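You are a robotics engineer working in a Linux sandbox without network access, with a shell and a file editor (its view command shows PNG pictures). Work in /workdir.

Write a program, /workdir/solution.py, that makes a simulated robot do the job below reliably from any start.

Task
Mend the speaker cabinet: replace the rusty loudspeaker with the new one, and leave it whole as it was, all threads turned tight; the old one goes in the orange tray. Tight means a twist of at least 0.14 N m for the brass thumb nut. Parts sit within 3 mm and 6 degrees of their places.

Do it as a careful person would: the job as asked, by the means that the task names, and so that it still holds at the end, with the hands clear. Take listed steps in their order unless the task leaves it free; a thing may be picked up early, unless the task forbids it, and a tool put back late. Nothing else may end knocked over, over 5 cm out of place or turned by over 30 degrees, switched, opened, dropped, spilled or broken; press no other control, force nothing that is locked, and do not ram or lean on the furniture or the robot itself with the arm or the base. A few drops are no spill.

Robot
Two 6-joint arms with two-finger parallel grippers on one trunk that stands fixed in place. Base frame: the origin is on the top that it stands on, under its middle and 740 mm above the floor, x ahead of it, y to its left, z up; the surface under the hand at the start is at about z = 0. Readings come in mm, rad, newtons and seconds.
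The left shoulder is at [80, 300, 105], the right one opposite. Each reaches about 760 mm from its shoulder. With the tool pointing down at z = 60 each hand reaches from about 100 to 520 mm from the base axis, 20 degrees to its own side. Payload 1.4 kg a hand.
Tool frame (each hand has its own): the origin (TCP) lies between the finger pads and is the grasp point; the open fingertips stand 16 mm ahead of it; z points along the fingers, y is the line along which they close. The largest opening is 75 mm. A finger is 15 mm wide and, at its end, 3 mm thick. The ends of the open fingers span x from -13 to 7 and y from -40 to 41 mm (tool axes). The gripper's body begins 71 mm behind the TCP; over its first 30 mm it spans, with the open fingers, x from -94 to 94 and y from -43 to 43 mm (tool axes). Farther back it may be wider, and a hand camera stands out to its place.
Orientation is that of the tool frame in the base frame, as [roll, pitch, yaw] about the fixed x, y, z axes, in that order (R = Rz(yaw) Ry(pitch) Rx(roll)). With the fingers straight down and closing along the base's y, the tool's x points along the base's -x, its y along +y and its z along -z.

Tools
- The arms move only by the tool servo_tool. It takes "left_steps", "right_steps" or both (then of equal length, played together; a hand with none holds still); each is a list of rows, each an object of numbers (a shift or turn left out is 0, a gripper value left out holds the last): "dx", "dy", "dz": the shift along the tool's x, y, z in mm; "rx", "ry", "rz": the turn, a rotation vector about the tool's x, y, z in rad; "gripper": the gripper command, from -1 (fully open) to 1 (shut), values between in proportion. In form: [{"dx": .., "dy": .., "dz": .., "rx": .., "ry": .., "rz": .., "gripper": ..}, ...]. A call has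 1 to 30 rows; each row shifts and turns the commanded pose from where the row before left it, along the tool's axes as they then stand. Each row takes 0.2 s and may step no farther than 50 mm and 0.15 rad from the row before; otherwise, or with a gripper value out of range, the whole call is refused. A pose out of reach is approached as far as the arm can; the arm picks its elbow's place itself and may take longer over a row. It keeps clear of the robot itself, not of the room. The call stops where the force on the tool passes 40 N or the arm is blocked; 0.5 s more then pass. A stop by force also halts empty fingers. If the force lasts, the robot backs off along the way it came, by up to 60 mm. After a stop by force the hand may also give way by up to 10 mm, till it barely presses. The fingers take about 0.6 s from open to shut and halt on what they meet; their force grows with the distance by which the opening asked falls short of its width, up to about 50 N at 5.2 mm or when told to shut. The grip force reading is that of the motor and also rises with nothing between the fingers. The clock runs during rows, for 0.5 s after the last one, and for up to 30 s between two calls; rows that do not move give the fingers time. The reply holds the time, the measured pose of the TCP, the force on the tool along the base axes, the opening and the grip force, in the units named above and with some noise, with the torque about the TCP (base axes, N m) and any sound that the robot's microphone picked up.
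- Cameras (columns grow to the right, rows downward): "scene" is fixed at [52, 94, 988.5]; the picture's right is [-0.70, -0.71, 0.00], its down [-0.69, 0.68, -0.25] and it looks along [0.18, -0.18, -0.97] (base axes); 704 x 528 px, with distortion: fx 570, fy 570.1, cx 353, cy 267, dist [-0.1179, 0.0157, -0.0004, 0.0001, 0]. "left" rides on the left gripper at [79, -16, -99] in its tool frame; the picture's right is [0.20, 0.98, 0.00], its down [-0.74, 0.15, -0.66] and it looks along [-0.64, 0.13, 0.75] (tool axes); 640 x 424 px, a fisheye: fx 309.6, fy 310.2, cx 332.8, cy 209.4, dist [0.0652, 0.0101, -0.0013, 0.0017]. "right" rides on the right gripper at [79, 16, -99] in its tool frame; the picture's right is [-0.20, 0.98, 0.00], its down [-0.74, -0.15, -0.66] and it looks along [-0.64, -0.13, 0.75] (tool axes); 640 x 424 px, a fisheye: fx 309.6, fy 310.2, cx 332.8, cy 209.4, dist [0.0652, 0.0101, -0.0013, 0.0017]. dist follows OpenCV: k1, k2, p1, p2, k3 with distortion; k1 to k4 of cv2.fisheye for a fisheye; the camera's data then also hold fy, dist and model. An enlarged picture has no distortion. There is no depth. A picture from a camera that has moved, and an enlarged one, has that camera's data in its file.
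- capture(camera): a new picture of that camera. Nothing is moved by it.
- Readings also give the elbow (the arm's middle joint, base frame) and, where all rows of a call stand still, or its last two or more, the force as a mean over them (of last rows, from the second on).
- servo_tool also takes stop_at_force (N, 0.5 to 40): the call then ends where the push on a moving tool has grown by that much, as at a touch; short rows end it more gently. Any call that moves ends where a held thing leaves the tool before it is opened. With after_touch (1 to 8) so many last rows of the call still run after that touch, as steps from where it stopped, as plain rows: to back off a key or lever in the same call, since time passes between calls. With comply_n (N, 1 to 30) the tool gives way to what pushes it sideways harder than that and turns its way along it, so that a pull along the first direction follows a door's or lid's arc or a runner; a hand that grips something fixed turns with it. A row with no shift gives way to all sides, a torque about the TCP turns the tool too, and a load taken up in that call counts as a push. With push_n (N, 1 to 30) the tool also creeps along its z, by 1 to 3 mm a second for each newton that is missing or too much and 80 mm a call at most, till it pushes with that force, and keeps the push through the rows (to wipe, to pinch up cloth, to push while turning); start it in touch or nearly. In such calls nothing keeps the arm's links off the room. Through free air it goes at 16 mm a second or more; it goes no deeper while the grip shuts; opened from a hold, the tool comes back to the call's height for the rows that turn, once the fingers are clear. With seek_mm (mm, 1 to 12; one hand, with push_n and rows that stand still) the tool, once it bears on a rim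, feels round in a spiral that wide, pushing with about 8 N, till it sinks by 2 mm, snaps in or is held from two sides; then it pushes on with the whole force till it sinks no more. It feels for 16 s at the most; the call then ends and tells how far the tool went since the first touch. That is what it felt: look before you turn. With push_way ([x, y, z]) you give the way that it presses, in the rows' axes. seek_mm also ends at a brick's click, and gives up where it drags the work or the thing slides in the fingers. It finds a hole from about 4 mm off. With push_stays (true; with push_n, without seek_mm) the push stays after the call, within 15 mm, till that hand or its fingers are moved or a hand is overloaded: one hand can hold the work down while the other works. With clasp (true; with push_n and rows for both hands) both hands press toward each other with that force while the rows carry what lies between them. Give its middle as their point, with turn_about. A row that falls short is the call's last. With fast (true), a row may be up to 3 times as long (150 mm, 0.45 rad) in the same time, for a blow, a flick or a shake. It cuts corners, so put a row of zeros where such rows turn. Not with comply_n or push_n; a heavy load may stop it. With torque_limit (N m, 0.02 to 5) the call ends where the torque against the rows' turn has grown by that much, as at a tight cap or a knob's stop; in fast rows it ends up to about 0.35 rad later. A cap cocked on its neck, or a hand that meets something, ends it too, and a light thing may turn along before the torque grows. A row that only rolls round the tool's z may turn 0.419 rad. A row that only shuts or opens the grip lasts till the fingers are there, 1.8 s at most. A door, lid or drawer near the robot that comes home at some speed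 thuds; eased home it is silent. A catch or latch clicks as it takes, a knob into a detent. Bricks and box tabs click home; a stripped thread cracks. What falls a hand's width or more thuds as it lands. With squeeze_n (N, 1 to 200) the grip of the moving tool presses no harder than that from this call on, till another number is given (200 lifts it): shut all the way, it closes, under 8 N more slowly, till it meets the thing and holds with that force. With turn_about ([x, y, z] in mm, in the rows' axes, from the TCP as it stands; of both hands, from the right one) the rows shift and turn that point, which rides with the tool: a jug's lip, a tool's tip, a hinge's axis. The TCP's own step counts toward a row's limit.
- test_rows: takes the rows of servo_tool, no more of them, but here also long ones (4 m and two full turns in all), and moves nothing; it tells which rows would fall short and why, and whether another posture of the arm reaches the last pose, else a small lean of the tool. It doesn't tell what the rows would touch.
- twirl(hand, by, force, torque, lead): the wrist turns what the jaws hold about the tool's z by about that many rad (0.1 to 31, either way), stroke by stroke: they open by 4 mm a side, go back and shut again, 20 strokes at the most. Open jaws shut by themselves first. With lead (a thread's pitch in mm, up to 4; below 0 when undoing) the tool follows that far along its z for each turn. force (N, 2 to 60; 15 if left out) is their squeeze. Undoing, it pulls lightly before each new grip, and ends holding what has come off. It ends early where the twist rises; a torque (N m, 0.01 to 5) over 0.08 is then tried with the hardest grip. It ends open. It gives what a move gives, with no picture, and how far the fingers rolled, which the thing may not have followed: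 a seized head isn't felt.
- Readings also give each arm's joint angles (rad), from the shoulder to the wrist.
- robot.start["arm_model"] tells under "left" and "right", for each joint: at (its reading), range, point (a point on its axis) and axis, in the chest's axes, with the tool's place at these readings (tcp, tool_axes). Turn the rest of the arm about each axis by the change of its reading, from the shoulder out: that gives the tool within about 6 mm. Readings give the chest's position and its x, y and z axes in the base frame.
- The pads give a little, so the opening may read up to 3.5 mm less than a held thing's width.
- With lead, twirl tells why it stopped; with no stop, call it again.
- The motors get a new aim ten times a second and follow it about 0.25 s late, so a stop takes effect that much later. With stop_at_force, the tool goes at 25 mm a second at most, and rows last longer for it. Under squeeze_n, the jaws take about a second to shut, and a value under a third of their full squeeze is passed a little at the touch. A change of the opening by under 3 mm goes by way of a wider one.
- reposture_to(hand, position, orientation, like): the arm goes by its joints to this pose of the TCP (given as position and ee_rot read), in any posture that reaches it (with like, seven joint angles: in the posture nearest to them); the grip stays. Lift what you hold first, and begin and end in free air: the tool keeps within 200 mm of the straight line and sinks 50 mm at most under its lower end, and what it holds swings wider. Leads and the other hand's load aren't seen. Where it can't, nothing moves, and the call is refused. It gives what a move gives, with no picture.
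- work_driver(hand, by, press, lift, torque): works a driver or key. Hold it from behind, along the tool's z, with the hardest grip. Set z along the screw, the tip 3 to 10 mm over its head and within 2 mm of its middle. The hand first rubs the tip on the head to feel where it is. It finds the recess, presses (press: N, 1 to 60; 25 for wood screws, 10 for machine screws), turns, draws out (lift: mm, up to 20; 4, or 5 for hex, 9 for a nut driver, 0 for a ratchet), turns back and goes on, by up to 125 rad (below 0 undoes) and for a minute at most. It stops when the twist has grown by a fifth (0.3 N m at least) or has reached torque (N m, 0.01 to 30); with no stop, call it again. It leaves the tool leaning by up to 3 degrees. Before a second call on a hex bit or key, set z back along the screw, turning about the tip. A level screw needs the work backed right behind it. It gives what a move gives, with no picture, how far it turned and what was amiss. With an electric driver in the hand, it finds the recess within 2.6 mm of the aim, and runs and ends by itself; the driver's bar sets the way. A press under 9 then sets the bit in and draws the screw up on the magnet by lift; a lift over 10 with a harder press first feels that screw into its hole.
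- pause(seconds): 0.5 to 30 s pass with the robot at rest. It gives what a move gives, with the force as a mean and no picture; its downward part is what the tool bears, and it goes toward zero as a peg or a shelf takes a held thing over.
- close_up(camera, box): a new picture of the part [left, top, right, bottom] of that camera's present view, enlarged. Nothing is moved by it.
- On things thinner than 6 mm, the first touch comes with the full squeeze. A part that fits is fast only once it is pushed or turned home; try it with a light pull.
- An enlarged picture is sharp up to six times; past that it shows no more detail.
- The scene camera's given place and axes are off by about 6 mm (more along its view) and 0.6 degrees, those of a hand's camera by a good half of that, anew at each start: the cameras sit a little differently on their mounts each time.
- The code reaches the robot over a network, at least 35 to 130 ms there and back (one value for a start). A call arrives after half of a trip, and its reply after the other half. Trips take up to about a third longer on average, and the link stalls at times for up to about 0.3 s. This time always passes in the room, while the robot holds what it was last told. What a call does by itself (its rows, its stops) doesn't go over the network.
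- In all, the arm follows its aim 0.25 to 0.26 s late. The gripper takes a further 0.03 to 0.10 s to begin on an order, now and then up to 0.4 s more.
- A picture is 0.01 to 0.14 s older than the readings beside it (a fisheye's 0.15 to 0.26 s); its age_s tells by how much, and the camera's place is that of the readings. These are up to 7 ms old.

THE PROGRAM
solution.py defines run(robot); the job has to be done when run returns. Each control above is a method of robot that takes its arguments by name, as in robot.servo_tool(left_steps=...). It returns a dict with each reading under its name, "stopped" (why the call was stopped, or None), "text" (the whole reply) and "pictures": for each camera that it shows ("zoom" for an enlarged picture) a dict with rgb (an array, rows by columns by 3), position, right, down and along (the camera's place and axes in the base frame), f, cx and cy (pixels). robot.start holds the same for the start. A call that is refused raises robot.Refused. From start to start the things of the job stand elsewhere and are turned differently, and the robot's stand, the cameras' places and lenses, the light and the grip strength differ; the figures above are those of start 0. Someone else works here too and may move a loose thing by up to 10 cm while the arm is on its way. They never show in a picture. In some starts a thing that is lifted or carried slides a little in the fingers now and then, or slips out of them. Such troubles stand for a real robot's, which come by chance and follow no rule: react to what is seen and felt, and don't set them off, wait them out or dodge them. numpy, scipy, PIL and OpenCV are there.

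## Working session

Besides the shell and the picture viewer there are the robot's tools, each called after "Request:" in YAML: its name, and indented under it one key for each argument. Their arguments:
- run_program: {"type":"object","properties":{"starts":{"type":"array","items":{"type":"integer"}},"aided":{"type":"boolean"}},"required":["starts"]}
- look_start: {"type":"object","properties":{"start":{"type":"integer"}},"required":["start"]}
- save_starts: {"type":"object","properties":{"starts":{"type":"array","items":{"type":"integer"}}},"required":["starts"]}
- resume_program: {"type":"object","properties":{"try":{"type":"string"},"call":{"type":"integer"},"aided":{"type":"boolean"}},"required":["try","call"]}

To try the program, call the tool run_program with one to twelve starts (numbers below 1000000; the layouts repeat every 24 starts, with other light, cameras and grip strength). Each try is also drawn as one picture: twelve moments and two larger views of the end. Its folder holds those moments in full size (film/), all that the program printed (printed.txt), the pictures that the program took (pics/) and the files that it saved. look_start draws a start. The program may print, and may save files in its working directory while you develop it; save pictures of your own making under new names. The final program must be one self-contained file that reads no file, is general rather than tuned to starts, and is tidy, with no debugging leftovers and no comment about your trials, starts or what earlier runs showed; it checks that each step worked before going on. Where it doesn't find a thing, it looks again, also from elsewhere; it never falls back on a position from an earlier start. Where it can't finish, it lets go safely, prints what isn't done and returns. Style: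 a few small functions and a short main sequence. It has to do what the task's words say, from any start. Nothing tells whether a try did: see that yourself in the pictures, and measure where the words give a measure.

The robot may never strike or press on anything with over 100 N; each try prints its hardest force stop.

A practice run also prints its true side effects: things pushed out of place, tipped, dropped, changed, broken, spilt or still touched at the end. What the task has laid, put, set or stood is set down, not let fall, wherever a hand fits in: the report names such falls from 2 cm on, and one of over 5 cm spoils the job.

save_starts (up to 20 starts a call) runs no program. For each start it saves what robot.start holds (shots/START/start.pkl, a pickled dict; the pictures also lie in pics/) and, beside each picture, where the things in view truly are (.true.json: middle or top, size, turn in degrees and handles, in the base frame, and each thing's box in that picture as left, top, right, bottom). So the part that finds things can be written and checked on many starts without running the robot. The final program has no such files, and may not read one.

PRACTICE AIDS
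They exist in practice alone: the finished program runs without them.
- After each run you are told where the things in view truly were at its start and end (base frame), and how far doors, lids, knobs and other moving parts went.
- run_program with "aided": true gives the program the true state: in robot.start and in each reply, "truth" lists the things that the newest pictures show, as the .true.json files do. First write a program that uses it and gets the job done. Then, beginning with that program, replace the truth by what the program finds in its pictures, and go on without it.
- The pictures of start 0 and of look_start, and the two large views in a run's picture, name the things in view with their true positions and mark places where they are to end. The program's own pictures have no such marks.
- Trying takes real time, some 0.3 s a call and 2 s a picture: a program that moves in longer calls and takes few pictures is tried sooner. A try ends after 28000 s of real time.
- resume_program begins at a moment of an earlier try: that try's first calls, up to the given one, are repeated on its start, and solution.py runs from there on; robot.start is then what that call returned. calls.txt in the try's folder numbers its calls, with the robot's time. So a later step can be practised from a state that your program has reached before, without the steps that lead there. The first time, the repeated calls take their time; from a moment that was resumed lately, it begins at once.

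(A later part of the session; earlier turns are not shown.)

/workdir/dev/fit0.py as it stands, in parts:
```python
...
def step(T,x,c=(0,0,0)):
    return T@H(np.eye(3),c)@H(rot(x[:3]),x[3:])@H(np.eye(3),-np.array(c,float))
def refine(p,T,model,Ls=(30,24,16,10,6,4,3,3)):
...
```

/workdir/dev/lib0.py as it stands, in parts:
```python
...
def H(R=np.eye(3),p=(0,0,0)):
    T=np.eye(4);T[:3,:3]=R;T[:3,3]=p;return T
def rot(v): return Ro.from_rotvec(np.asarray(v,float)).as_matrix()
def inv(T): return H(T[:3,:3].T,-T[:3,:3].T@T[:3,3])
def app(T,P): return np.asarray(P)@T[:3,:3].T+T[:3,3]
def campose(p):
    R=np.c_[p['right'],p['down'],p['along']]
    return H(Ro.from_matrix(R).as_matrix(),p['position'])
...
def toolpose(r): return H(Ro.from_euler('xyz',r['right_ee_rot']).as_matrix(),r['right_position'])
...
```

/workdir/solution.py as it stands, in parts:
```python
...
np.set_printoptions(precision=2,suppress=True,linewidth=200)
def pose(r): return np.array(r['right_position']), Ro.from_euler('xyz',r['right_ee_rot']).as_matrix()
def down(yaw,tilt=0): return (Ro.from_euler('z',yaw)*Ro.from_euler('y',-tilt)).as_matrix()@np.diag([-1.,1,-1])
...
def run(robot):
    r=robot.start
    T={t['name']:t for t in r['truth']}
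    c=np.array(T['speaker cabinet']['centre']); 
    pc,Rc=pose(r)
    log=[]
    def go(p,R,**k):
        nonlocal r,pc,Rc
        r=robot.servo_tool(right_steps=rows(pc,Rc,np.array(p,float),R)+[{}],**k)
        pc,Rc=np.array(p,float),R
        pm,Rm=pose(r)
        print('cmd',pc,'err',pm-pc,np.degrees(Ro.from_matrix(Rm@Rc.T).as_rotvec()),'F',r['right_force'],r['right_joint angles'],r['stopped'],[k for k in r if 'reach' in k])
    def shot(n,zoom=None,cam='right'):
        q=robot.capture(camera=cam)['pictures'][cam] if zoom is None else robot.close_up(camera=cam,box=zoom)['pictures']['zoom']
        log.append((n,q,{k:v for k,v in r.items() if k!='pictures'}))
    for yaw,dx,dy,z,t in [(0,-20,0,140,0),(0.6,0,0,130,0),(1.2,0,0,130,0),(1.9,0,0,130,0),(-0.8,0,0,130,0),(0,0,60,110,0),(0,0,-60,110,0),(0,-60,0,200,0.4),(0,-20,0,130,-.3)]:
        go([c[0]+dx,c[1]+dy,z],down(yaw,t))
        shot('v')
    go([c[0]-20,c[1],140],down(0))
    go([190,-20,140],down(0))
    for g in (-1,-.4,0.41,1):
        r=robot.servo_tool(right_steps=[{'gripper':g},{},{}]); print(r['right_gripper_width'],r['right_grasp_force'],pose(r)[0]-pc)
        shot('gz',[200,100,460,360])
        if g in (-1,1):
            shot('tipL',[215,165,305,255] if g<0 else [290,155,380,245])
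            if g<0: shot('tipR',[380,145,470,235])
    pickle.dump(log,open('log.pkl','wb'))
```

```bash
cd /workdir/dev; cat > t7.py <<'EOF'
from fit0 import *
Rn=Ro.from_matrix([[-0.20265, -0.73818, -0.64344], [0.97925, -0.15268, -0.13326], [0.00013, -0.6571, 0.7538]]).as_matrix()
mount={3:[.95,0,3.85],21:[-.1,-3.3,.2],23:[-2,1.9,1.2],0:[8.4,2.2,-3.1]}
def fk(am,q):
    T=np.eye(4);S=[]
    for a,p,q0,qi in zip(am['axis'],am['point'],am['at'],q):
        a=np.array(a);p=np.array(p)+[0,0,105]
        if not a.any():continue
        S.append((T[:3,:3]@a,app(T,p)))
        R=rot(a/np.linalg.norm(a)*(qi-q0));T=T@H(R,p-R@p)
    return T@H(Ro.from_matrix(np.array(am['tool_axes']).T).as_matrix(),np.array(am['tcp'])+[0,0,105]),S
for st,cc,yaw in ((0,(289,-101),-78),(3,(246,-111),-86),(21,(303,-98),-86),(23,(314,-97),-84)):
  am=pickle.load(open(f'../shots/{st}/start.pkl','rb'))['arm_model']['right']
  L=pickle.load(open(f'../runs/00{5 if st else 4}_start{st}/log.pkl','rb'));Tc=H(rot([0,0,np.radians(yaw)]),[*cc,0]);print(st)
  Tm=H(Rn,np.array([79,16,-99.4])+mount[st]+[-1.6,0,1.5]);obs=[]
  for n,p,r in L:
    if n!='v':continue
    T0=inv(campose(p))@Tc
    T,sc,dbg=max((refine(p,step(T0,np.r_[0,0,0,dx,dy,0]),cab) for dx in (-10,0,10) for dy in (-10,0,10)),key=lambda o:o[1])
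    obs.append((toolpose(r),fk(am,r['right_joint angles']),inv(Tm@T)))
  print('fk-read',np.abs([o[1][0][:3,3]-o[0][:3,3] for o in obs]).max(0))
  def model(x,T,S):
    w=x[0:3]+sum(a*d for (a,p),d in zip(S,x[12:18]));v=x[3:6]+sum(np.cross(a,T[:3,3]-p)*d for (a,p),d in zip(S,x[12:18]))
    return H(rot(w)@T[:3,:3],T[:3,3]+v)@H(rot(x[6:9]),x[9:12])
  def err(x,o):
    A=model(x,o[0],o[1][1]);B=H(rot([0,0,x[20]]),[x[18],x[19],0])@o[2]
    return np.r_[np.degrees(Ro.from_matrix(A[:3,:3]@B[:3,:3].T).as_rotvec()),A[:3,3]-B[:3,3]]
  for name,sig in (('all',np.r_[[.06]*3,[5]*3,[.008]*3,[2]*3,[.015]*6]),('nojoint',np.r_[[.06]*3,[5]*3,[.01]*3,[3]*3,[1e-5]*6])):
    def fit(O): return least_squares(lambda x:np.r_[np.concatenate([err(x,o)/np.r_[[.12]*3,[.5]*3] for o in O]),x[:18]/sig],np.r_[np.zeros(18),*cc,np.radians(yaw)],x_scale=np.r_[sig,5,5,.05]).x
    x=fit(obs);print(name,np.degrees(x[:3]),x[3:6],np.degrees(x[6:9]),x[9:12],np.degrees(x[12:18]),x[18:20]-cc,np.degrees(x[20])-yaw)
    print('  res',np.std([err(x,o) for o in obs],0),'loo',np.sqrt(np.mean([err(fit(obs[:i]+obs[i+1:]),o)**2 for i,o in enumerate(obs)],0)))
EOF
python3 t7.py
```

```text
0
fk-read [0.56 0.51 0.57]
all [-0.05 -0.76 -3.69] [ 0.    0.   -1.09] [-0.37 -0.37  0.06] [-0.22  2.79  0.28] [-0.02 -0.09  0.28 -0.25 -1.39  0.61] [-0.87  4.15] 0.285562034008791
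  res [0.07 0.06 0.12 0.39 0.46 0.36] loo [0.1  0.08 0.14 0.65 0.75 0.45]
nojoint [ 0.96  0.03 -4.6 ] [-0.   -0.   -1.07] [-0.51 -0.36  0.14] [-0.15  3.74  0.6 ] [-0. -0.  0. -0. -0.  0.] [1.57 1.55] -0.07927878720666115
  res [0.08 0.14 0.12 0.45 0.57 0.72] loo [0.09 0.18 0.14 0.7  0.74 0.81]
3
fk-read [0.29 0.71 0.43]
all [-0.64  0.11  0.3 ] [-0.    0.   -2.83] [-0.1  -0.04  0.43] [ 0.24  0.11 -0.04] [-0.2  -0.25 -0.75 -1.9   0.31  1.59] [11.    1.66] -0.06102916884674414
  res [0.07 0.21 0.16 0.26 0.59 0.2 ] loo [0.14 0.28 0.18 0.57 0.98 0.37]
nojoint [ 1.03 -1.96  1.08] [-0.    0.   -3.94] [-0.08 -0.34  3.03] [-1.32  1.3  -3.93] [-0. -0. -0. -0.  0.  0.] [ 2.97 -4.29] -0.0816591856537201
  res [0.26 0.36 0.17 1.05 0.92 1.35] loo [0.46 0.43 0.19 2.05 1.26 1.43]
21
fk-read [0.36 0.47 0.63]
all [-0.89 -0.51  0.98] [-0.    0.   -3.99] [-0.17 -0.14  0.54] [ 0.03  0.11 -0.91] [-0.15  0.06 -0.83 -1.45  0.18  1.87] [9.81 0.92] 0.7419860283619641
  res [0.06 0.19 0.14 0.45 0.48 0.28] loo [0.15 0.25 0.18 0.9  0.74 0.36]
nojoint [ 0.28 -2.18  1.28] [ 0.    0.   -4.51] [-0.15 -0.34  2.92] [-1.1   1.55 -3.57] [-0. -0. -0. -0.  0.  0.] [ 2.4  -3.69] 0.6951196104914743
  res [0.19 0.25 0.13 0.77 0.83 1.03] loo [0.42 0.29 0.17 1.56 1.07 1.08]
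23
fk-read [0.44 0.54 0.35]
all [-0.55 -0.36  1.52] [-0.    0.   -5.64] [-0.06 -0.27 -0.61] [ 0.1  -1.29 -1.3 ] [-0.1   0.25 -1.56 -1.63 -2.59 -2.47] [10.98  2.99] 1.3349414269030433
  res [0.09 0.17 0.16 0.38 0.6  0.38] loo [0.25 0.23 0.18 0.89 0.97 0.67]
nojoint [ 3.01 -0.93  1.01] [ 0.    0.   -8.22] [-0.34 -0.51 -2.33] [-1.05 -2.21 -8.38] [ 0. -0. -0. -0. -0. -0.] [  5.24 -10.19] 0.1495422945422007
  res [0.22 0.47 0.25 0.94 0.89 1.65] loo [0.47 0.55 0.25 2.27 1.2  1.73]
```

```bash
cd /workdir/dev; cat > core.py <<'EOF'
import cv2
import numpy as np
from scipy.ndimage import gaussian_filter1d
from scipy.optimize import least_squares
from scipy.spatial.transform import Rotation

UP = np.array([0.0, 0.0, 1.0])
TIP = 14.5
MOUNT_AXES = [[-0.20265, -0.73818, -0.64344], [0.97925, -0.15268, -0.13326], [0.00013, -0.6571, 0.7538]]
MOUNT_PLACE = [79.0, 16.0, -99.4]
BRIGHT, RED, YELLOW, BLUE = range(4)


class Trouble(Exception):
    pass


# ---------------------------------------------------------------- poses

def pose(place=(0, 0, 0), turn=(0, 0, 0)):
    T = np.eye(4)
    turn = np.asarray(turn, float)
    T[:3, :3] = cv2.Rodrigues(turn)[0] if turn.ndim == 1 else Rotation.from_matrix(turn).as_matrix()
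    T[:3, 3] = place
    return T


def inverse(T):
    out = np.eye(4)
    out[:3, :3] = T[:3, :3].T
    out[:3, 3] = -T[:3, :3].T @ T[:3, 3]
    return out


def apply(T, points):
    return np.asarray(points) @ T[:3, :3].T + T[:3, 3]


def turn_of(T):
    return Rotation.from_matrix(T[:3, :3]).as_rotvec()


def yaw_of(T):
    return np.arctan2(T[1, 0], T[0, 0])


def gap(A, B):
    """Shift and turn, in the outer axes, that take pose A to pose B."""
    return np.r_[B[:3, 3] - A[:3, 3], turn_of(B @ inverse(A))]


def flat(place, yaw=0.0):
    return pose(place, yaw * UP)


def hanging(place, yaw=0.0, lean=0.0):
    """Hand pose with the fingers down; at yaw 0 the camera is on the robot's side."""
    return flat(place, yaw) @ pose(turn=(0, np.pi - lean, 0))


def raised(T, height):
    return pose(height * UP) @ T


def wrap(angle, period=2 * np.pi):
    return (angle + period / 2) % period - period / 2


# ---------------------------------------------------------------- outlines
# An outline has one row per sample: point, tangent, and the colour channel that rises to the tangent's left.

def line(a, b, channel, n):
    a, b = np.array(a, float), np.array(b, float)
    share = (np.arange(n)[:, None] + 0.5) / n
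    return np.c_[a + (b - a) * share, np.tile((b - a) / np.linalg.norm(b - a), (n, 1)), np.full(n, channel)]


def circle(centre, radius, channel, n, sense=1):
    angle = (np.arange(n) + 0.5) * 2 * np.pi / n
    out = np.c_[np.cos(angle), np.sin(angle), 0 * angle]
    return np.c_[centre + radius * out, sense * np.cross(UP, out), np.full(n, channel)]


def drum(eye, centre, radius, bottom, top, channel, n, sense=1):
    """Silhouette of an upright cylinder."""
    rows = circle((*centre, top), radius, channel, n, sense)
    rows[(rows[:, :2] - centre) @ (eye[:2] - centre) > radius ** 2, 2] = bottom
    return rows


def cabinet_outline(eye):
    parts = [drum(eye, (0, 0), 51.57, 12.1, 16.7, BRIGHT, 72, -1)]
    for out, far, half in (((1, 0, 0), 105, 75), ((0, 1, 0), 75, 105), ((-1, 0, 0), 105, 75), ((0, -1, 0), 75, 105)):
        out = np.array(out, float)
        along, side = np.cross(UP, out), eye @ out

        def rounded(axis, radius):
            sight = np.array([axis - side, 30.64 - eye[2]])
            sight *= radius / np.linalg.norm(sight)
            return (axis - sight[1]) * out + (30.64 + sight[0]) * UP

        if side < far:
            mid = rounded(far - 1.36, 1.36)
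            parts.append(line(mid - along * (half - 4), mid + along * (half - 4), RED, half // 2))
        mid = (far - 7.95) * out + 12.1 * UP if side < far - 8 else rounded(far - 6.59, -1.36)
        parts.append(line(mid - along * (half - 16), mid + along * (half - 16), BRIGHT, half // 4))
    label = [(-90, -63.55, 12.1), (-20, -63.55, 12.1), (-20, -54.5, 12.1), (-90, -54.5, 12.1)]
    parts += [line(label[i], label[(i + 1) % 4], BRIGHT, (14, 3)[i % 2]) for i in range(4) if i or eye[1] > -75]
    return np.vstack(parts)


def finger_outline(eye):
    edges = [((5.35, -37.5, 14.5), (-3.85, -37.5, 14.5)), ((-5.68, -37.52, 14.02), (-24.35, -38.19, -4.59)),
             ((7.11, -43.34, -7.65), (5.68, -41.05, 13.93)), ((7.98, -46.41, -20.9), (7.74, -45.21, -17.27)),
             ((-3.19, 37.5, 14.32), (5.59, 37.5, 14.48)), ((-25.36, 38.25, -6.11), (-5.32, 37.52, 14.12)),
             ((5.7, 41.05, 13.64), (7.28, 44.25, -10.18)), ((7.56, 45.01, -14.53), (7.83, 46.42, -18.56))]
    return np.vstack([line(a, b, BRIGHT, 14) for a, b in edges])


def hand_hulls(opening):
    """Convex pieces, in the hand's frame, that cover the fingers and the gripper's body."""
    hulls = [[(x, y, -60) for x in (14, -95) for y in np.linspace(-70, 70, 8)]]
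    for side in (-1, 1):
        tip = [(x, y, TIP + 1) for x in (6.5, -5) for y in (-0.6, 4.4)]
        waist = [(x, y, -12) for x in (8.5, -31) for y in (-0.6, 8)]
        root = [(x, y, -60) for x in (12, -60) for y in (-0.6, 30)]
        hulls += [[(x, side * (y + opening / 2), z) for x, y, z in part] for part in (tip + waist, waist + root)]
    return hulls


# ---------------------------------------------------------------- pictures

def project(pic, points):
    x, y, z = np.moveaxis(points, -1, 0)
    if pic.get("model") == "fisheye":
        r = np.hypot(x, y) + 1e-9
        angle = np.arctan2(r, z)
        scale = angle * np.polyval([*pic["dist"][::-1], 1], angle ** 2) / r
    else:
        scale = 1 / np.maximum(z, 1.0)
        if "dist" in pic:
            k = pic["dist"]
            scale = scale * np.polyval([k[4], k[1], k[0], 1], np.minimum((x * x + y * y) * scale ** 2, 1.0))
    return np.stack([pic["cx"] + pic["f"] * x * scale, pic["cy"] + pic.get("fy", pic["f"]) * y * scale], -1)


def sample(image, pixels):
    pixels = pixels.astype(np.float32)
    return cv2.remap(image, pixels[..., 0], pixels[..., 1], cv2.INTER_LINEAR)


class View:
    """A picture, its camera's pose, and a mask of what isn't hidden."""

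    def __init__(self, pic, camera):
        self.pic, self.camera = pic, camera
        red, green, blue = np.moveaxis(pic["rgb"].astype(np.float32), -1, 0)
        self.channels = np.dstack([(red + green + blue) / 3, 2 * (red - green), (red + green) / 2 - blue, blue - red])
        self.clear = np.zeros(red.shape, np.uint8)
        self.clear[4:-4, 4:-4] = 1

    def pixels(self, points, frame=np.eye(4)):
        return project(self.pic, apply(inverse(self.camera) @ frame, points))

    def hide(self, frame, hulls):
        for hull in hulls:
            corners = np.clip(self.pixels(np.array(hull, float), frame), -5000, 5000)
            cv2.fillConvexPoly(self.clear, cv2.convexHull(np.int32(corners)), 0)
        return self

    def edges(self, frame, outline, reach):
        """For each sample: the best edge within `reach` pixels, its normal, its weight, and whether it is in view."""
        at = self.pixels(outline[:, :3], frame)
        along = self.pixels(outline[:, :3] + 0.1 * outline[:, 3:6], frame) - at
        along /= np.linalg.norm(along, axis=1, keepdims=True) + 1e-12
        normal = along[:, ::-1] * (1, -1)
        step = 1.0 if reach > 5 else 0.5
        offsets = np.arange(-reach - 2, reach + 2.1, step)
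        grid = at[:, None] + offsets[:, None] * normal[:, None]
        values = sum(sample(self.channels, grid + k * along[:, None]) for k in range(-2, 3)) / 5
        rows = np.arange(len(at))
        slope = gaussian_filter1d(values[rows, :, outline[:, 6].astype(int)], (0.8 if reach < 8 else 1.3) / step, order=1) / step
        contrast = slope / (gaussian_filter1d(values[..., BRIGHT], 2 / step) + 15)
        peak = (slope >= np.roll(slope, -1, 1)) & (slope > np.roll(slope, 1, 1)) & (abs(offsets) <= reach)
        peak &= sample(self.clear, grid) > 0
        merit = np.where(peak, (np.minimum(contrast, 0.12) + 0.1 * contrast) * np.exp(-0.5 * (offsets / reach) ** 2), -1)
        best = np.clip(merit.argmax(1), 1, len(offsets) - 2)
        a, b, c = (slope[rows, best + k] for k in (-1, 0, 1))
        offset = offsets[best] + step * np.clip(0.5 * (a - c) / np.minimum(a - 2 * b + c, -1e-6), -1, 1)
        shown = sample(self.clear, at[:, None])[:, 0] > 0
        weight = shown * peak[rows, best] * np.clip((contrast[rows, best] - 0.02) / 0.04, 0, 1)
        return at + offset[:, None] * normal, normal, weight, shown


def fit(views, guess, outline, doubt, reach):
    """Fit a thing's outline to the edges in the views. `doubt` is the guess's spread along and about its axes.

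    Returns the pose and the share of the visible outline that lies on an edge."""
    x, prior = np.zeros(6), np.diag(1 / np.square(doubt))

    def placed(x):
        return guess @ pose(x[:3], x[3:])

    def misses(x):
        frame = placed(x)
        return np.concatenate([((v.pixels(o[:, :3], frame) - e[0]) * e[1]).sum(1) for v, o, e in zip(views, shapes, found)])

    for span in [s for s in (40, 28, 20, 14, 9, 6, 4, 3, 3) if s <= reach]:
        shapes = [outline(apply(inverse(placed(x)), v.camera[:3, 3])) for v in views]
        found = [v.edges(placed(x), o, span) for v, o in zip(views, shapes)]
        weight, shown = (np.concatenate([e[k] for e in found]) for k in (2, 3))
        miss = misses(x)
        slope = np.stack([(misses(x + d) - miss) * 1e4 for d in np.eye(6) * 1e-4], 1)
        for tolerance in (0.6, 0.35, 0.25, 0.2):
            w = weight / (1 + (miss / (span * tolerance)) ** 2) ** 2 / (0.3 * span) ** 2
            change = -np.linalg.solve(slope.T @ (slope * w[:, None]) + prior, slope.T @ (w * miss) + prior @ x)
            x, miss = x + change, miss + slope @ change
    return placed(x), (weight * (abs(miss) < 1.2)).sum() / max(shown.sum(), 0.35 * len(shown))


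def search(views, guess, outline, doubt, reach, spread):
    """The best fit from a small grid of starting places."""
    starts = [guess @ pose((x, y, 0)) for x in (0, -spread, spread) for y in (0, -spread, spread)]
    return max((fit(views, start, outline, doubt, reach) for start in starts), key=lambda result: result[1])


# ---------------------------------------------------------------- the arm

class Arm:
    """The right arm, moved by where its fingers truly are rather than where they are read."""

    def __init__(self, robot):
        self.robot, self.reply = robot, robot.start
        model = robot.start["arm_model"]["right"]
        self.used = [i for i, axis in enumerate(model["axis"]) if any(axis)]
        chest = np.array(robot.start["chest position"])
        self.axes = np.array(model["axis"])[self.used]
        self.axes /= np.linalg.norm(self.axes, axis=1, keepdims=True)
        self.pivots = np.array(model["point"])[self.used] + chest
        self.home, self.limits = np.array(model["at"])[self.used], np.array(model["range"])[self.used]
        self.home_tool = pose(model["tcp"] + chest, np.transpose(model["tool_axes"]))
        self.errors = np.zeros(20)
        self.mount = pose(MOUNT_PLACE, MOUNT_AXES)

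    def chain(self, joints):
        frames = [np.eye(4)]
        for axis, pivot, angle in zip(self.axes, self.pivots, joints - self.home):
            frames.append(frames[-1] @ pose(pivot, axis * angle) @ pose(-pivot))
        return frames[1:]

    def read_at(self, joints):
        return self.chain(joints)[-1] @ self.home_tool

    def true_at(self, joints, errors=None):
        """The hand's pose with joint offsets, sag, and small errors of base and tool."""
        e = self.errors if errors is None else errors
        sag = np.r_[0, e[18:20] * (np.sin(joints[1]) - 0.3, np.sin(joints[1] + joints[2]) - 1), 0, 0, 0]
        return pose(e[6:9], e[9:12]) @ self.read_at(joints + e[:6] + sag) @ pose(e[12:15], e[15:18])

    def solve(self, target, model, joints=None):
        """Joint angles at which `model` gives the target, or None."""
        if joints is None:
            out = target[:2, 3] - self.pivots[0, :2]
            bearing = np.arctan2(out[1], out[0])
            joints = np.array([bearing, 0.3, 1.6, 1.25, 1.57, wrap(bearing + np.pi - yaw_of(target))])
        for _ in range(25):
            here = model(joints)
            miss = gap(here, target)
            if abs(miss * (1, 1, 1, 300, 300, 300)).max() < 0.01:
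                return joints
            frames = self.chain(joints)
            axes = np.array([f[:3, :3] @ a for f, a in zip(frames, self.axes)])
            arms = here[:3, 3] - np.array([apply(f, p) for f, p in zip(frames, self.pivots)])
            change = np.linalg.lstsq(np.c_[np.cross(axes, arms), axes].T, miss, rcond=None)[0]
            joints = joints + change / max(1, abs(change).max() / 0.4)
        return None

    def slack(self, target):
        """How far, in rad, the joints stay from their ends at this pose."""
        joints = self.solve(target, self.true_at)
        return -1.0 if joints is None else min((joints - self.limits[:, 0]).min(), (self.limits[:, 1] - joints).min())

    def joints(self):
        turn = Rotation.from_euler("xyz", self.reply["right_ee_rot"]).as_matrix()
        coarse = np.array(self.reply["right_joint angles"])[self.used]
        fine = self.solve(pose(self.reply["right_position"], turn), self.read_at, coarse)
        return coarse if fine is None else fine

    def hand(self):
        return self.true_at(self.joints())

    def opening(self):
        return self.reply["right_gripper_width"]

    def call(self, rows, **options):
        self.reply = self.robot.servo_tool(right_steps=rows, **options)
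        return self.reply["stopped"]

    def rows_to(self, target, stride):
        here, joints = self.hand(), self.joints()
        way = gap(here, target)
        count = int(np.ceil(max(np.linalg.norm(way[:3]) / stride, np.linalg.norm(way[3:]) / 0.12, 1)))
        rows, last = [], self.read_at(joints)
        for share in np.arange(1, count + 1) / count:
            joints = self.solve(pose(here[:3, 3] + share * way[:3], share * way[3:]) @ pose(turn=here[:3, :3]), self.true_at, joints)
            if joints is None:
                raise Trouble("a pose is out of reach")
            step = inverse(last) @ self.read_at(joints)
            rows.append(dict(zip(("dx", "dy", "dz", "rx", "ry", "rz"), map(float, np.r_[step[:3, 3], turn_of(step)]))))
            last = last @ step
        return rows

    def move(self, target, stride=25.0, **options):
        """Go straight to a pose; returns why the move was stopped, if it was."""
        rows = self.rows_to(target, stride)
        for first in range(0, len(rows), 30):
            if self.call(rows[first:first + 30], **options):
                break
        return self.reply["stopped"]

    def settle(self, target, within=0.5, stride=25.0):
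        for _ in range(5):
            if self.move(target, stride):
                raise Trouble("the arm was stopped: %s" % self.reply["stopped"])
            if abs(gap(self.hand(), target) * (1, 1, 1, 60, 60, 60)).max() < within:
                break

    def grip(self, opening, **options):
        self.call([{"gripper": float(np.clip(1 - opening / 37.5, -1, 1))}, {}], **options)

    def picture(self, box=None):
        if box is None:
            return self.robot.capture(camera="right")["pictures"]["right"]
        return self.robot.close_up(camera="right", box=[int(v) for v in box])["pictures"]["zoom"]

    def view(self, box=None):
        hand = self.hand()
        return View(self.picture(box), hand @ self.mount).hide(hand, hand_hulls(self.opening()))

    def calibrate(self, sightings, cabinet):
        """Fit the arm's errors to (joints, hand pose in the cabinet's frame) pairs; returns the cabinet's pose."""
        doubt = np.r_[0.01, 0.015, 0.02, 0.04, 0.04, 0.05, [30] * 3, [0.008] * 3, [1.5] * 3, [0.007] * 3, 0.02, 0.02]

        def misses(x):
            frame = flat((x[20], x[21], 0), x[22])
            seen = [gap(self.true_at(q, x[:20]), frame @ hand) / np.r_[[0.5] * 3, [0.0025] * 3] for q, hand in sightings]
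            anchor = gap(self.true_at(self.home, x[:20]), self.home_tool)[:3] / 5
            return np.r_[np.concatenate(seen), x[:20] / doubt, anchor]

        start = np.r_[self.errors, cabinet[:2, 3], yaw_of(cabinet)]
        x = least_squares(misses, start, x_scale=np.r_[doubt, 5, 5, 0.05], loss="soft_l1", f_scale=2, max_nfev=25).x
        self.errors = x[:20]
        return flat((x[20], x[21], 0), x[22])
EOF
cat > dbg.py <<'EOF'


import pickle
np.set_printoptions(precision=2, suppress=True, linewidth=200)
LOG = []
def brief(arm, tag=''):
    r = arm.reply
    extra = [l for l in r['text'].split('\n') if not l.startswith(('left', 'right_', 'chest', 't:', 'right joints allow'))]
    print(tag, 't', r['t'], 'F', r['right_force'], 'M', r['right_moment'], 'w', r['right_gripper_width'], r['right_grasp_force'], r['stopped'], extra)
def keep(name, view, arm, **k):
    LOG.append(dict(name=name, pic=view.pic, camera=view.camera, hand=arm.hand(), opening=arm.opening(), mount=arm.mount, **k))
    pickle.dump(LOG, open('log.pkl', 'wb'))
def dev_survey(arm):
    T = {t['name']: t for t in arm.robot.start['truth']}
    c = T['speaker cabinet']; cab = flat((*c['centre'][:2], 0), np.radians(c['yaw']))
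    pics = []
    x, y = cab[:2, 3]
    for dx, dy, z, yaw, lean in [(-50, -60, 160, -.3, .1), (-60, 40, 165, 0.2, .25), (-10, 50, 115, .7, 0), (0, -20, 115, 1.5, 0), (0, 0, 115, -.7, 0), (0, -50, 115, 0, 0)]:
        arm.move(hanging((x + dx, y + dy, z), yaw, lean)); arm.call([{}])
        pics.append((arm.joints(), arm.picture(), arm.picture([220, 120, 460, 300]) if len(pics) < 2 else None))
    hand, s = search([View(p, arm.mount) for _, p, _ in pics], np.eye(4), finger_outline, [4, 4, 4, .004, .004, .004], 14, 4)
    hand, s2 = fit([View(z, arm.mount) for _, _, z in pics if z], hand, finger_outline, [2, 2, 2, .002, .002, .002], 6)
    arm.mount = inverse(hand) @ arm.mount
    print('mount', arm.mount[:3, 3] - MOUNT_PLACE, np.degrees(turn_of(hand)), s, s2)
    S = []
    for q, p, _ in pics:
        h = arm.true_at(q); v = View(p, h @ arm.mount).hide(h, hand_hulls(75))
        f, s = search([v], cab, cabinet_outline, [15, 15, 15, .06, .06, .08], 28, 10)
        if s > .55: S.append((q, inverse(f) @ h))
        print(round(s, 2), end=' ')
    cab = arm.calibrate(S, cab)
    print('errors', np.degrees(arm.errors[:6]), arm.errors[6:9], arm.errors[12:15], cab[:2, 3], np.std([gap(arm.true_at(q), cab @ h) for q, h in S], 0) * [1, 1, 1, 57, 57, 57])
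    return cab
def see_cab(arm, cab, name='cab'):
    v = arm.view(); f, s = fit([v], cab, cabinet_outline, [5, 5, 5, .02, .02, .03], 14)
    keep(name, v, arm, cab=f)
    print(name, 'score', round(s, 2), 'moved', gap(cab, f) * [1, 1, 1, 57, 57, 57], 'hand in cab', (inverse(f) @ arm.hand())[:3, 3], 'tilt', np.degrees((inverse(f) @ arm.hand())[:2, 2]))
    return f
EOF
cat > e1.py <<'EOF'
def run(robot):
    arm = Arm(robot)
    cab = dev_survey(arm)
    arm.grip(36)
    def at(z, yaw=0): return cab @ hanging((-60, 0, z), np.pi / 2 + yaw)
    for z in (100, 90, 75):
        arm.settle(at(z)); cab = see_cab(arm, cab)
    arm.settle(at(75), .3); cab = see_cab(arm, cab)
    keep('z', arm.view([270, 110, 410, 250]), arm)
    for k in range(4):
        arm.reply = robot.twirl(hand='right', by=-6.3, lead=-1.0, torque=0.5, force=15); brief(arm, 'twirl')
        cab = see_cab(arm, cab); keep('z', arm.view([270, 110, 410, 250]), arm)
        print([(t['centre'], t['yaw']) for t in robot.capture(camera='right')['truth'] if 'nut' in t['name'] or 'cabinet' in t['name']])
        if arm.opening() < 25: break
EOF
cat > mk <<'EOF'
#!/bin/bash
cd /workdir/dev; cat "$@" > ../solution.py; python3 -m py_compile ../solution.py
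EOF
chmod +x mk; ./mk core.py dbg.py e1.py
```

```text
(no output)
```

Request:
run_program:
  starts: [3]
  aided: true

```text
start 3: the program ran to its end; ended at 107 s after 43 calls; force stops 0; side effects: ls nut is still touched; picture: runs/006_start3/film.png
truly, at the start (base frame, mm): speaker cabinet middle [246.0, -111.0, 36.0], turned -86.0 degrees; new loudspeaker middle [250.0, -330.0, 19.0], turned 177.0 degrees; clamp bar middle [246.0, -111.0, 53.0], turned -86.0 degrees; brass thumb nut middle [242.0, -51.0, 64.0], turned -86.0 degrees; brass thumb nut middle [250.0, -171.0, 64.0], turned -86.0 degrees; rusty loudspeaker middle [246.0, -111.0, 30.0], turned -86.0 degrees; orange tray top [285.0, 97.0, 4.0], turned -90.0 degrees; purple coil middle [412.0, 300.0, 36.0], turned -80.0 degrees; fuse plug middle [348.0, 300.0, 23.0], turned -90.0 degrees; green coil middle [476.0, 300.0, 36.0], turned -65.0 degrees; black fluted knob middle [412.0, 230.0, 30.0], turned -90.0 degrees; voltage plug middle [348.0, 230.0, 23.0], turned -90.0 degrees; yellow coil middle [476.0, 230.0, 36.0], turned -110.0 degrees; coil block middle [350.0, 265.0, 10.0], turned -90.0 degrees; dial bulb middle [284.0, 300.0, 27.0], turned -90.0 degrees; dial bulb middle [284.0, 230.0, 27.0], turned -90.0 degrees
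truly, at the end (base frame, mm): speaker cabinet middle [246.0, -111.0, 36.0], turned -86.0 degrees; new loudspeaker middle [250.0, -330.0, 19.0], turned 177.0 degrees; clamp bar middle [246.0, -111.0, 54.0], turned -86.0 degrees; brass thumb nut middle [242.0, -51.0, 65.0], turned 177.0 degrees; brass thumb nut middle [250.0, -170.0, 64.0], turned -86.0 degrees; rusty loudspeaker middle [246.0, -111.0, 30.0], turned -86.0 degrees; orange tray top [285.0, 97.0, 4.0], turned -90.0 degrees; purple coil middle [412.0, 300.0, 36.0], turned -80.0 degrees; fuse plug middle [348.0, 300.0, 23.0], turned -90.0 degrees; green coil middle [476.0, 300.0, 36.0], turned -65.0 degrees; black fluted knob middle [412.0, 230.0, 30.0], turned -90.0 degrees; voltage plug middle [348.0, 230.0, 23.0], turned -90.0 degrees; yellow coil middle [476.0, 230.0, 36.0], turned -110.0 degrees; coil block middle [350.0, 265.0, 10.0], turned -90.0 degrees; dial bulb middle [284.0, 300.0, 27.0], turned -90.0 degrees; dial bulb middle [284.0, 230.0, 27.0], turned -90.0 degrees
mount [-0.72 -0.99  4.95] [ 0.01 -0.26  0.44] 0.909949711390904 0.9822654295503424
0.88 0.82 0.83 0.84 0.88 0.83 errors [-0.   -0.58 -0.18 -1.83  0.55  2.7 ] [-8.2  -0.98 -2.46] [-0.2  -0.18 -0.27] [ 247.49 -111.77] [0.31 0.36 0.13 0.09 0.07 0.15]
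cab score 0.81 moved [-1.67  0.85  0.54 -0.07  0.18  0.06] hand in cab [-58.7    1.44  99.82] tilt [0.08 0.14]
cab score 0.82 moved [ 1.21 -0.19 -0.27  0.11 -0.02 -0.18] hand in cab [-59.99  -1.46  89.66] tilt [-0.09 -0.09]
cab score 0.79 moved [ 0.31 -0.44 -0.07 -0.1  -0.09  0.04] hand in cab [-59.85  -0.17  74.8 ] tilt [ 0.2  -0.04]
cab score 0.8 moved [-0.99  0.77  0.27  0.01  0.02  0.18] hand in cab [-59.11   1.44  74.8 ] tilt [-0.08  0.26]
twirl t 106.7 F [1.6, 1.7, -0.5] M [0.03, 0.04, 0.0] w 20.8 51.7 the arm has no room for the strokes ['fingers rolled: -4.939', 'strokes: 7', 'stopped: the arm has no room for the strokes']
cab score 0.82 moved [ 1.02  0.11  0.78 -0.34 -0.3   0.36] hand in cab [-61.07  -2.01  75.58] tilt [-0.04 -1.82]
[([246.0, -111.0, 36.0], -86.0), ([242.0, -51.0, 65.0], 177.0), ([250.0, -170.0, 64.0], -86.0)]
```

```bash
cd /workdir; tail -22 runs/006_start3/calls.txt | tr '\n' ';'; cat > dev/show.py <<'EOF'
import sys,pickle,cv2,numpy as np,glob
d=sorted(glob.glob('/workdir/runs/'+sys.argv[1]+'*'))[-1]
L=pickle.load(open(d+'/log.pkl','rb'))
print(' '.join(f"{i}:{l['name']}" for i,l in enumerate(L)))
idx=[int(a) for a in sys.argv[2].split(',')] if len(sys.argv)>2 else range(len(L))
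W=int(sys.argv[3]) if len(sys.argv)>3 else 480
ims=[]
for i in idx:
    im=L[i]['pic']['rgb'][:,:,::-1];s=W/im.shape[1];im=cv2.resize(im,None,fx=s,fy=s,interpolation=cv2.INTER_AREA)
    cv2.putText(im,f"{i} {L[i]['name']}",(5,18),0,.6,(255,255,0),1);ims.append(im)
n=min(len(ims),max(1,1920//W));h=max(i.shape[0] for i in ims)
ims=[np.pad(i,((0,h-i.shape[0]),(0,W-i.shape[1]),(0,0))) for i in ims]
ims+=[ims[0]*0]*(-len(ims)%n)
cv2.imwrite('/workdir/v/b.png',np.vstack([np.hstack(ims[k:k+n]) for k in range(0,len(ims),n)]))
EOF
python3 dev/show.py 006 3,4,5,6
```

```text
22 25.2 s servo_tool;23 26.1 s servo_tool;24 26.9 s servo_tool;25 27.0 s capture;26 27.9 s servo_tool;27 28.7 s servo_tool;28 29.5 s servo_tool;29 29.7 s capture;30 30.5 s servo_tool;31 31.4 s servo_tool;32 31.5 s capture;33 32.3 s servo_tool;34 33.2 s servo_tool;35 34.0 s servo_tool;36 34.9 s servo_tool;37 35.7 s servo_tool;38 35.8 s capture;39 36.0 s close_up;40 106.7 s twirl;41 106.8 s capture;42 107.0 s close_up;43 107.2 s capture;0:cab 1:cab 2:cab 3:cab 4:z 5:cab 6:z
```

View /workdir/v/b.png

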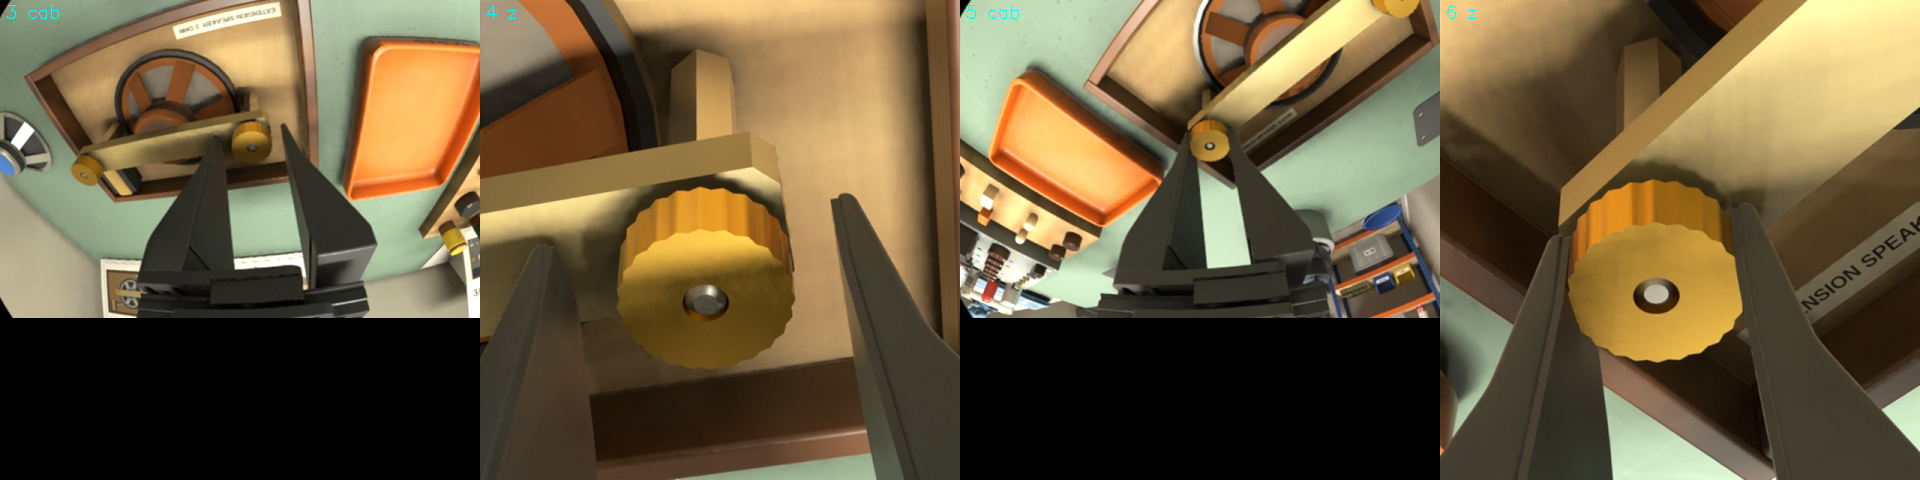

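```bash
cd /workdir/dev; python3 - <<'EOF'
s=open('core.py').read()
a=s.index('    def rows_to(');b=s.index('    def settle(')
s=s[:a]+'''    def follow(self, poses, **options):
        """Go through the poses, one a row; returns why the move was stopped, if it was."""
        joints, rows = self.joints(), []
        last = self.read_at(joints)
        for target in poses:
            joints = self.solve(target, self.true_at, joints)
            if joints is None:
                raise Trouble("a pose is out of reach")
            step = inverse(last) @ self.read_at(joints)
            rows.append(dict(zip(("dx", "dy", "dz", "rx", "ry", "rz"), map(float, np.r_[step[:3, 3], turn_of(step)]))))
            last = last @ step
        for first in range(0, len(rows), 30):
            if self.call(rows[first:first + 30], **options):
                break
        return self.reply["stopped"]

    def move(self, target, stride=25.0, **options):
        return self.follow(between(self.hand(), target, stride), **options)

'''+s[b:]
s=s.replace('''def wrap(''','''def between(A, B, stride):
    """Evenly spaced poses on the straight way from A to B."""
    way = gap(A, B)
    count = int(np.ceil(max(np.linalg.norm(way[:3]) / stride, np.linalg.norm(way[3:]) / 0.135, 1)))
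    return [pose(A[:3, 3] + s * way[:3], s * way[3:]) @ pose(turn=A[:3, :3]) for s in np.arange(1, count + 1) / count]


def wrap(''')
open('core.py','w').write(s)
EOF
cat >> dbg.py <<'EOF'
def truth(arm, *names):
    return [(t['name'][:9], t['centre'], t['yaw'], t['tilt']) for t in arm.robot.capture(camera='scene')['truth'] if any(n in t['name'] for n in names)]
def nut_outline(eye):
    return np.vstack([drum(eye, (0, 0), 10.86, 0, 13, YELLOW, 48), circle((0, 0, 13), 2.7, YELLOW, 16, -1)])
EOF
cat > e1.py <<'EOF'
def run(robot):
    arm = Arm(robot)
    cab = dev_survey(arm)
    arm.grip(32)
    def at(z, yaw=0): return cab @ hanging((-60, 0, z), np.pi / 2 + yaw)
    y0, y1 = -.7, 1.4
    z = 74.5
    for zz in (100, 88, z, z):
        arm.move(at(zz, y0)); cab = see_cab(arm, cab)
    for k in range(24):
        v = arm.view([270, 110, 410, 250])
        nut, s = fit([v], cab @ pose((-60, 0, z - 16.5)), nut_outline, [2, 2, 2, .005, .005, .001], 20)
        keep('z', v, arm, nut=nut); n = (inverse(cab) @ nut)[:3, 3]
        print(k, 'nut', n, round(s, 2), [t[1:] for t in truth(arm, 'nut')][:2])
        z = n[2] + 16.5
        arm.grip(0, squeeze_n=30)
        arm.move(at(z + .5, y1)); brief(arm, '  turned')
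        arm.grip(32)
        arm.move(at(z + .5, y0))
        cab = see_cab(arm, cab, ' ')
        if k > 8 and z < last + .1: break
        last = z
EOF
./mk core.py dbg.py e1.py
```

```text
(no output)
```

Request:
run_program:
  starts: [3]
  aided: true

```text
start 3: the program ran to its end; ended at 205 s after 141 calls; force stops 0; side effects: none; picture: runs/007_start3/film.png
truly, at the start (base frame, mm): speaker cabinet middle [246.0, -111.0, 36.0], turned -86.0 degrees; new loudspeaker middle [250.0, -330.0, 19.0], turned 177.0 degrees; clamp bar middle [246.0, -111.0, 53.0], turned -86.0 degrees; brass thumb nut middle [242.0, -51.0, 64.0], turned -86.0 degrees; brass thumb nut middle [250.0, -171.0, 64.0], turned -86.0 degrees; rusty loudspeaker middle [246.0, -111.0, 30.0], turned -86.0 degrees; orange tray top [285.0, 97.0, 4.0], turned -90.0 degrees; purple coil middle [412.0, 300.0, 36.0], turned -80.0 degrees; fuse plug middle [348.0, 300.0, 23.0], turned -90.0 degrees; green coil middle [476.0, 300.0, 36.0], turned -65.0 degrees; black fluted knob middle [412.0, 230.0, 30.0], turned -90.0 degrees; voltage plug middle [348.0, 230.0, 23.0], turned -90.0 degrees; yellow coil middle [476.0, 230.0, 36.0], turned -110.0 degrees; coil block middle [350.0, 265.0, 10.0], turned -90.0 degrees; dial bulb middle [284.0, 300.0, 27.0], turned -90.0 degrees; dial bulb middle [284.0, 230.0, 27.0], turned -90.0 degrees
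truly, at the end (base frame, mm): speaker cabinet middle [246.0, -111.0, 36.0], turned -86.0 degrees; new loudspeaker middle [250.0, -330.0, 19.0], turned 177.0 degrees; clamp bar middle [246.0, -111.0, 53.0], turned -86.0 degrees; brass thumb nut middle [242.0, -51.0, 69.0], turned 35.0 degrees; brass thumb nut middle [250.0, -171.0, 64.0], turned -86.0 degrees; rusty loudspeaker middle [246.0, -111.0, 30.0], turned -86.0 degrees; orange tray top [285.0, 97.0, 4.0], turned -90.0 degrees; purple coil middle [412.0, 300.0, 36.0], turned -80.0 degrees; fuse plug middle [348.0, 300.0, 23.0], turned -90.0 degrees; green coil middle [476.0, 300.0, 36.0], turned -65.0 degrees; black fluted knob middle [412.0, 230.0, 30.0], turned -90.0 degrees; voltage plug middle [348.0, 230.0, 23.0], turned -90.0 degrees; yellow coil middle [476.0, 230.0, 36.0], turned -110.0 degrees; coil block middle [350.0, 265.0, 10.0], turned -90.0 degrees; dial bulb middle [284.0, 300.0, 27.0], turned -90.0 degrees; dial bulb middle [284.0, 230.0, 27.0], turned -90.0 degrees
.3, 4.8, 3.0] M [-0.04, 0.11, -0.08] w 20.5 30.8 None []
  score 0.9 moved [ 0.32 -0.48 -0.14 -0.    0.02 -0.15] hand in cab [-58.86  -0.59  78.4 ] tilt [0.81 0.07]
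8 nut [-60.74  -0.56  60.96] 0.3 [([242.0, -51.0, 67.0], 156.0, 0), ([250.0, -171.0, 64.0], -86.0, 0)]
  turned t 122.0 F [2.5, 4.8, 5.3] M [-0.05, 0.08, -0.02] w 20.5 30.7 None []
  score 0.9 moved [-0.06  0.83  0.13  0.26 -0.15 -0.  ] hand in cab [-57.21  -0.29  77.5 ] tilt [ 0.68 -0.34]
9 nut [-60.52  -0.69  61.17] 0.27 [([242.0, -51.0, 67.0], -84.0, 0), ([250.0, -171.0, 64.0], -86.0, 0)]
  turned t 133.2 F [2.2, 4.2, 5.2] M [-0.01, 0.13, -0.03] w 20.5 30.6 None []
  score 0.89 moved [-0.66 -0.65 -0.25 -0.    0.05 -0.21] hand in cab [-59.81   0.82  77.94] tilt [0.66 0.1 ]
10 nut [-61.08   0.14  61.4 ] 0.28 [([242.0, -51.0, 67.0], 36.0, 0), ([250.0, -171.0, 64.0], -86.0, 0)]
  turned t 144.3 F [1.5, 3.9, 4.7] M [0.03, -0.1, -0.03] w 20.5 30.0 None []
  score 0.89 moved [ 0.36 -0.32  0.26 -0.26  0.13  0.24] hand in cab [-60.25   1.06  78.67] tilt [-0.02  0.15]
11 nut [-60.84  -0.48  61.92] 0.3 [([242.0, -51.0, 67.0], 156.0, 0), ([250.0, -171.0, 64.0], -86.0, 0)]
  turned t 155.4 F [-1.3, -1.2, 0.3] M [0.06, -0.18, -0.05] w 20.5 30.8 None []
  score 0.9 moved [ 0.24  0.15 -0.22  0.05 -0.05 -0.02] hand in cab [-59.3    0.51  79.61] tilt [0.39 0.09]
12 nut [-60.78  -0.58  62.14] 0.32 [([242.0, -51.0, 68.0], -85.0, 0), ([250.0, -171.0, 64.0], -86.0, 0)]
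  turned t 166.3 F [2.0, 2.8, 2.1] M [0.05, -0.02, -0.04] w 20.5 30.8 None []
  score 0.91 moved [-0.1   0.16  0.19 -0.05 -0.05 -0.1 ] hand in cab [-59.34  -0.34  78.78] tilt [0.4  0.14]
13 nut [-60.86  -0.7   62.66] 0.29 [([242.0, -51.0, 68.0], 35.0, 0), ([250.0, -171.0, 64.0], -86.0, 0)]
  turned t 177.3 F [1.5, 3.5, 5.2] M [-0.05, 0.06, -0.03] w 20.5 30.7 None []
  score 0.91 moved [ 0.46  0.36 -0.15  0.24 -0.01 -0.04] hand in cab [-58.41  -0.39  79.03] tilt [ 0.96 -0.03]
14 nut [-60.99  -1.37  63.46] 0.36 [([242.0, -51.0, 68.0], 155.0, 0), ([250.0, -171.0, 64.0], -86.0, 0)]
  turned t 188.5 F [2.5, 5.0, -1.1] M [-0.09, 0.05, -0.06] w 20.5 30.8 None []
  score 0.9 moved [-0.13  0.69  0.09  0.08 -0.11 -0.17] hand in cab [-58.12   0.73  81.5 ] tilt [0.18 0.14]
15 nut [-60.57  -1.11  63.09] 0.33 [([242.0, -51.0, 68.0], -85.0, 0), ([250.0, -171.0, 64.0], -86.0, 0)]
  turned t 199.6 F [1.3, 2.0, 5.2] M [0.14, -0.05, -0.03] w 20.5 30.4 None []
  score 0.91 moved [-0.38 -1.1  -0.25 -0.26  0.15  0.3 ] hand in cab [-59.33   0.15  79.94] tilt [0.2  0.09]
```

```bash
cd /workdir; grep nut runs/007_start3/printed.txt | head -8 | cut -c1-100; python3 dev/show.py 007 4,18,34 640 >/dev/null
```

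```text
0 nut [-60.53  -0.07  58.84] 0.43 [([242.0, -51.0, 64.0], -86.0, 0), ([250.0, -171.0, 64.0], -86.0, 
1 nut [-61.79  -0.09  59.41] 0.41 [([242.0, -51.0, 65.0], 34.0, 0), ([250.0, -171.0, 64.0], -86.0, 0
2 nut [-60.93  -0.66  59.67] 0.41 [([242.0, -51.0, 65.0], 154.0, 0), ([250.0, -171.0, 64.0], -86.0, 
3 nut [-60.92  -0.53  59.91] 0.42 [([242.0, -51.0, 65.0], -85.0, 0), ([250.0, -171.0, 64.0], -86.0, 
4 nut [-60.68  -0.58  59.79] 0.43 [([242.0, -51.0, 65.0], 34.0, 0), ([250.0, -171.0, 64.0], -86.0, 0
5 nut [-60.74  -0.55  60.59] 0.39 [([242.0, -51.0, 66.0], 154.0, 0), ([250.0, -171.0, 64.0], -86.0, 
6 nut [-60.76  -0.66  60.63] 0.38 [([242.0, -51.0, 66.0], -85.0, 0), ([250.0, -171.0, 64.0], -86.0, 
7 nut [-60.79  -0.51  60.86] 0.4 [([242.0, -51.0, 66.0], 35.0, 0), ([250.0, -171.0, 64.0], -86.0, 0)
```

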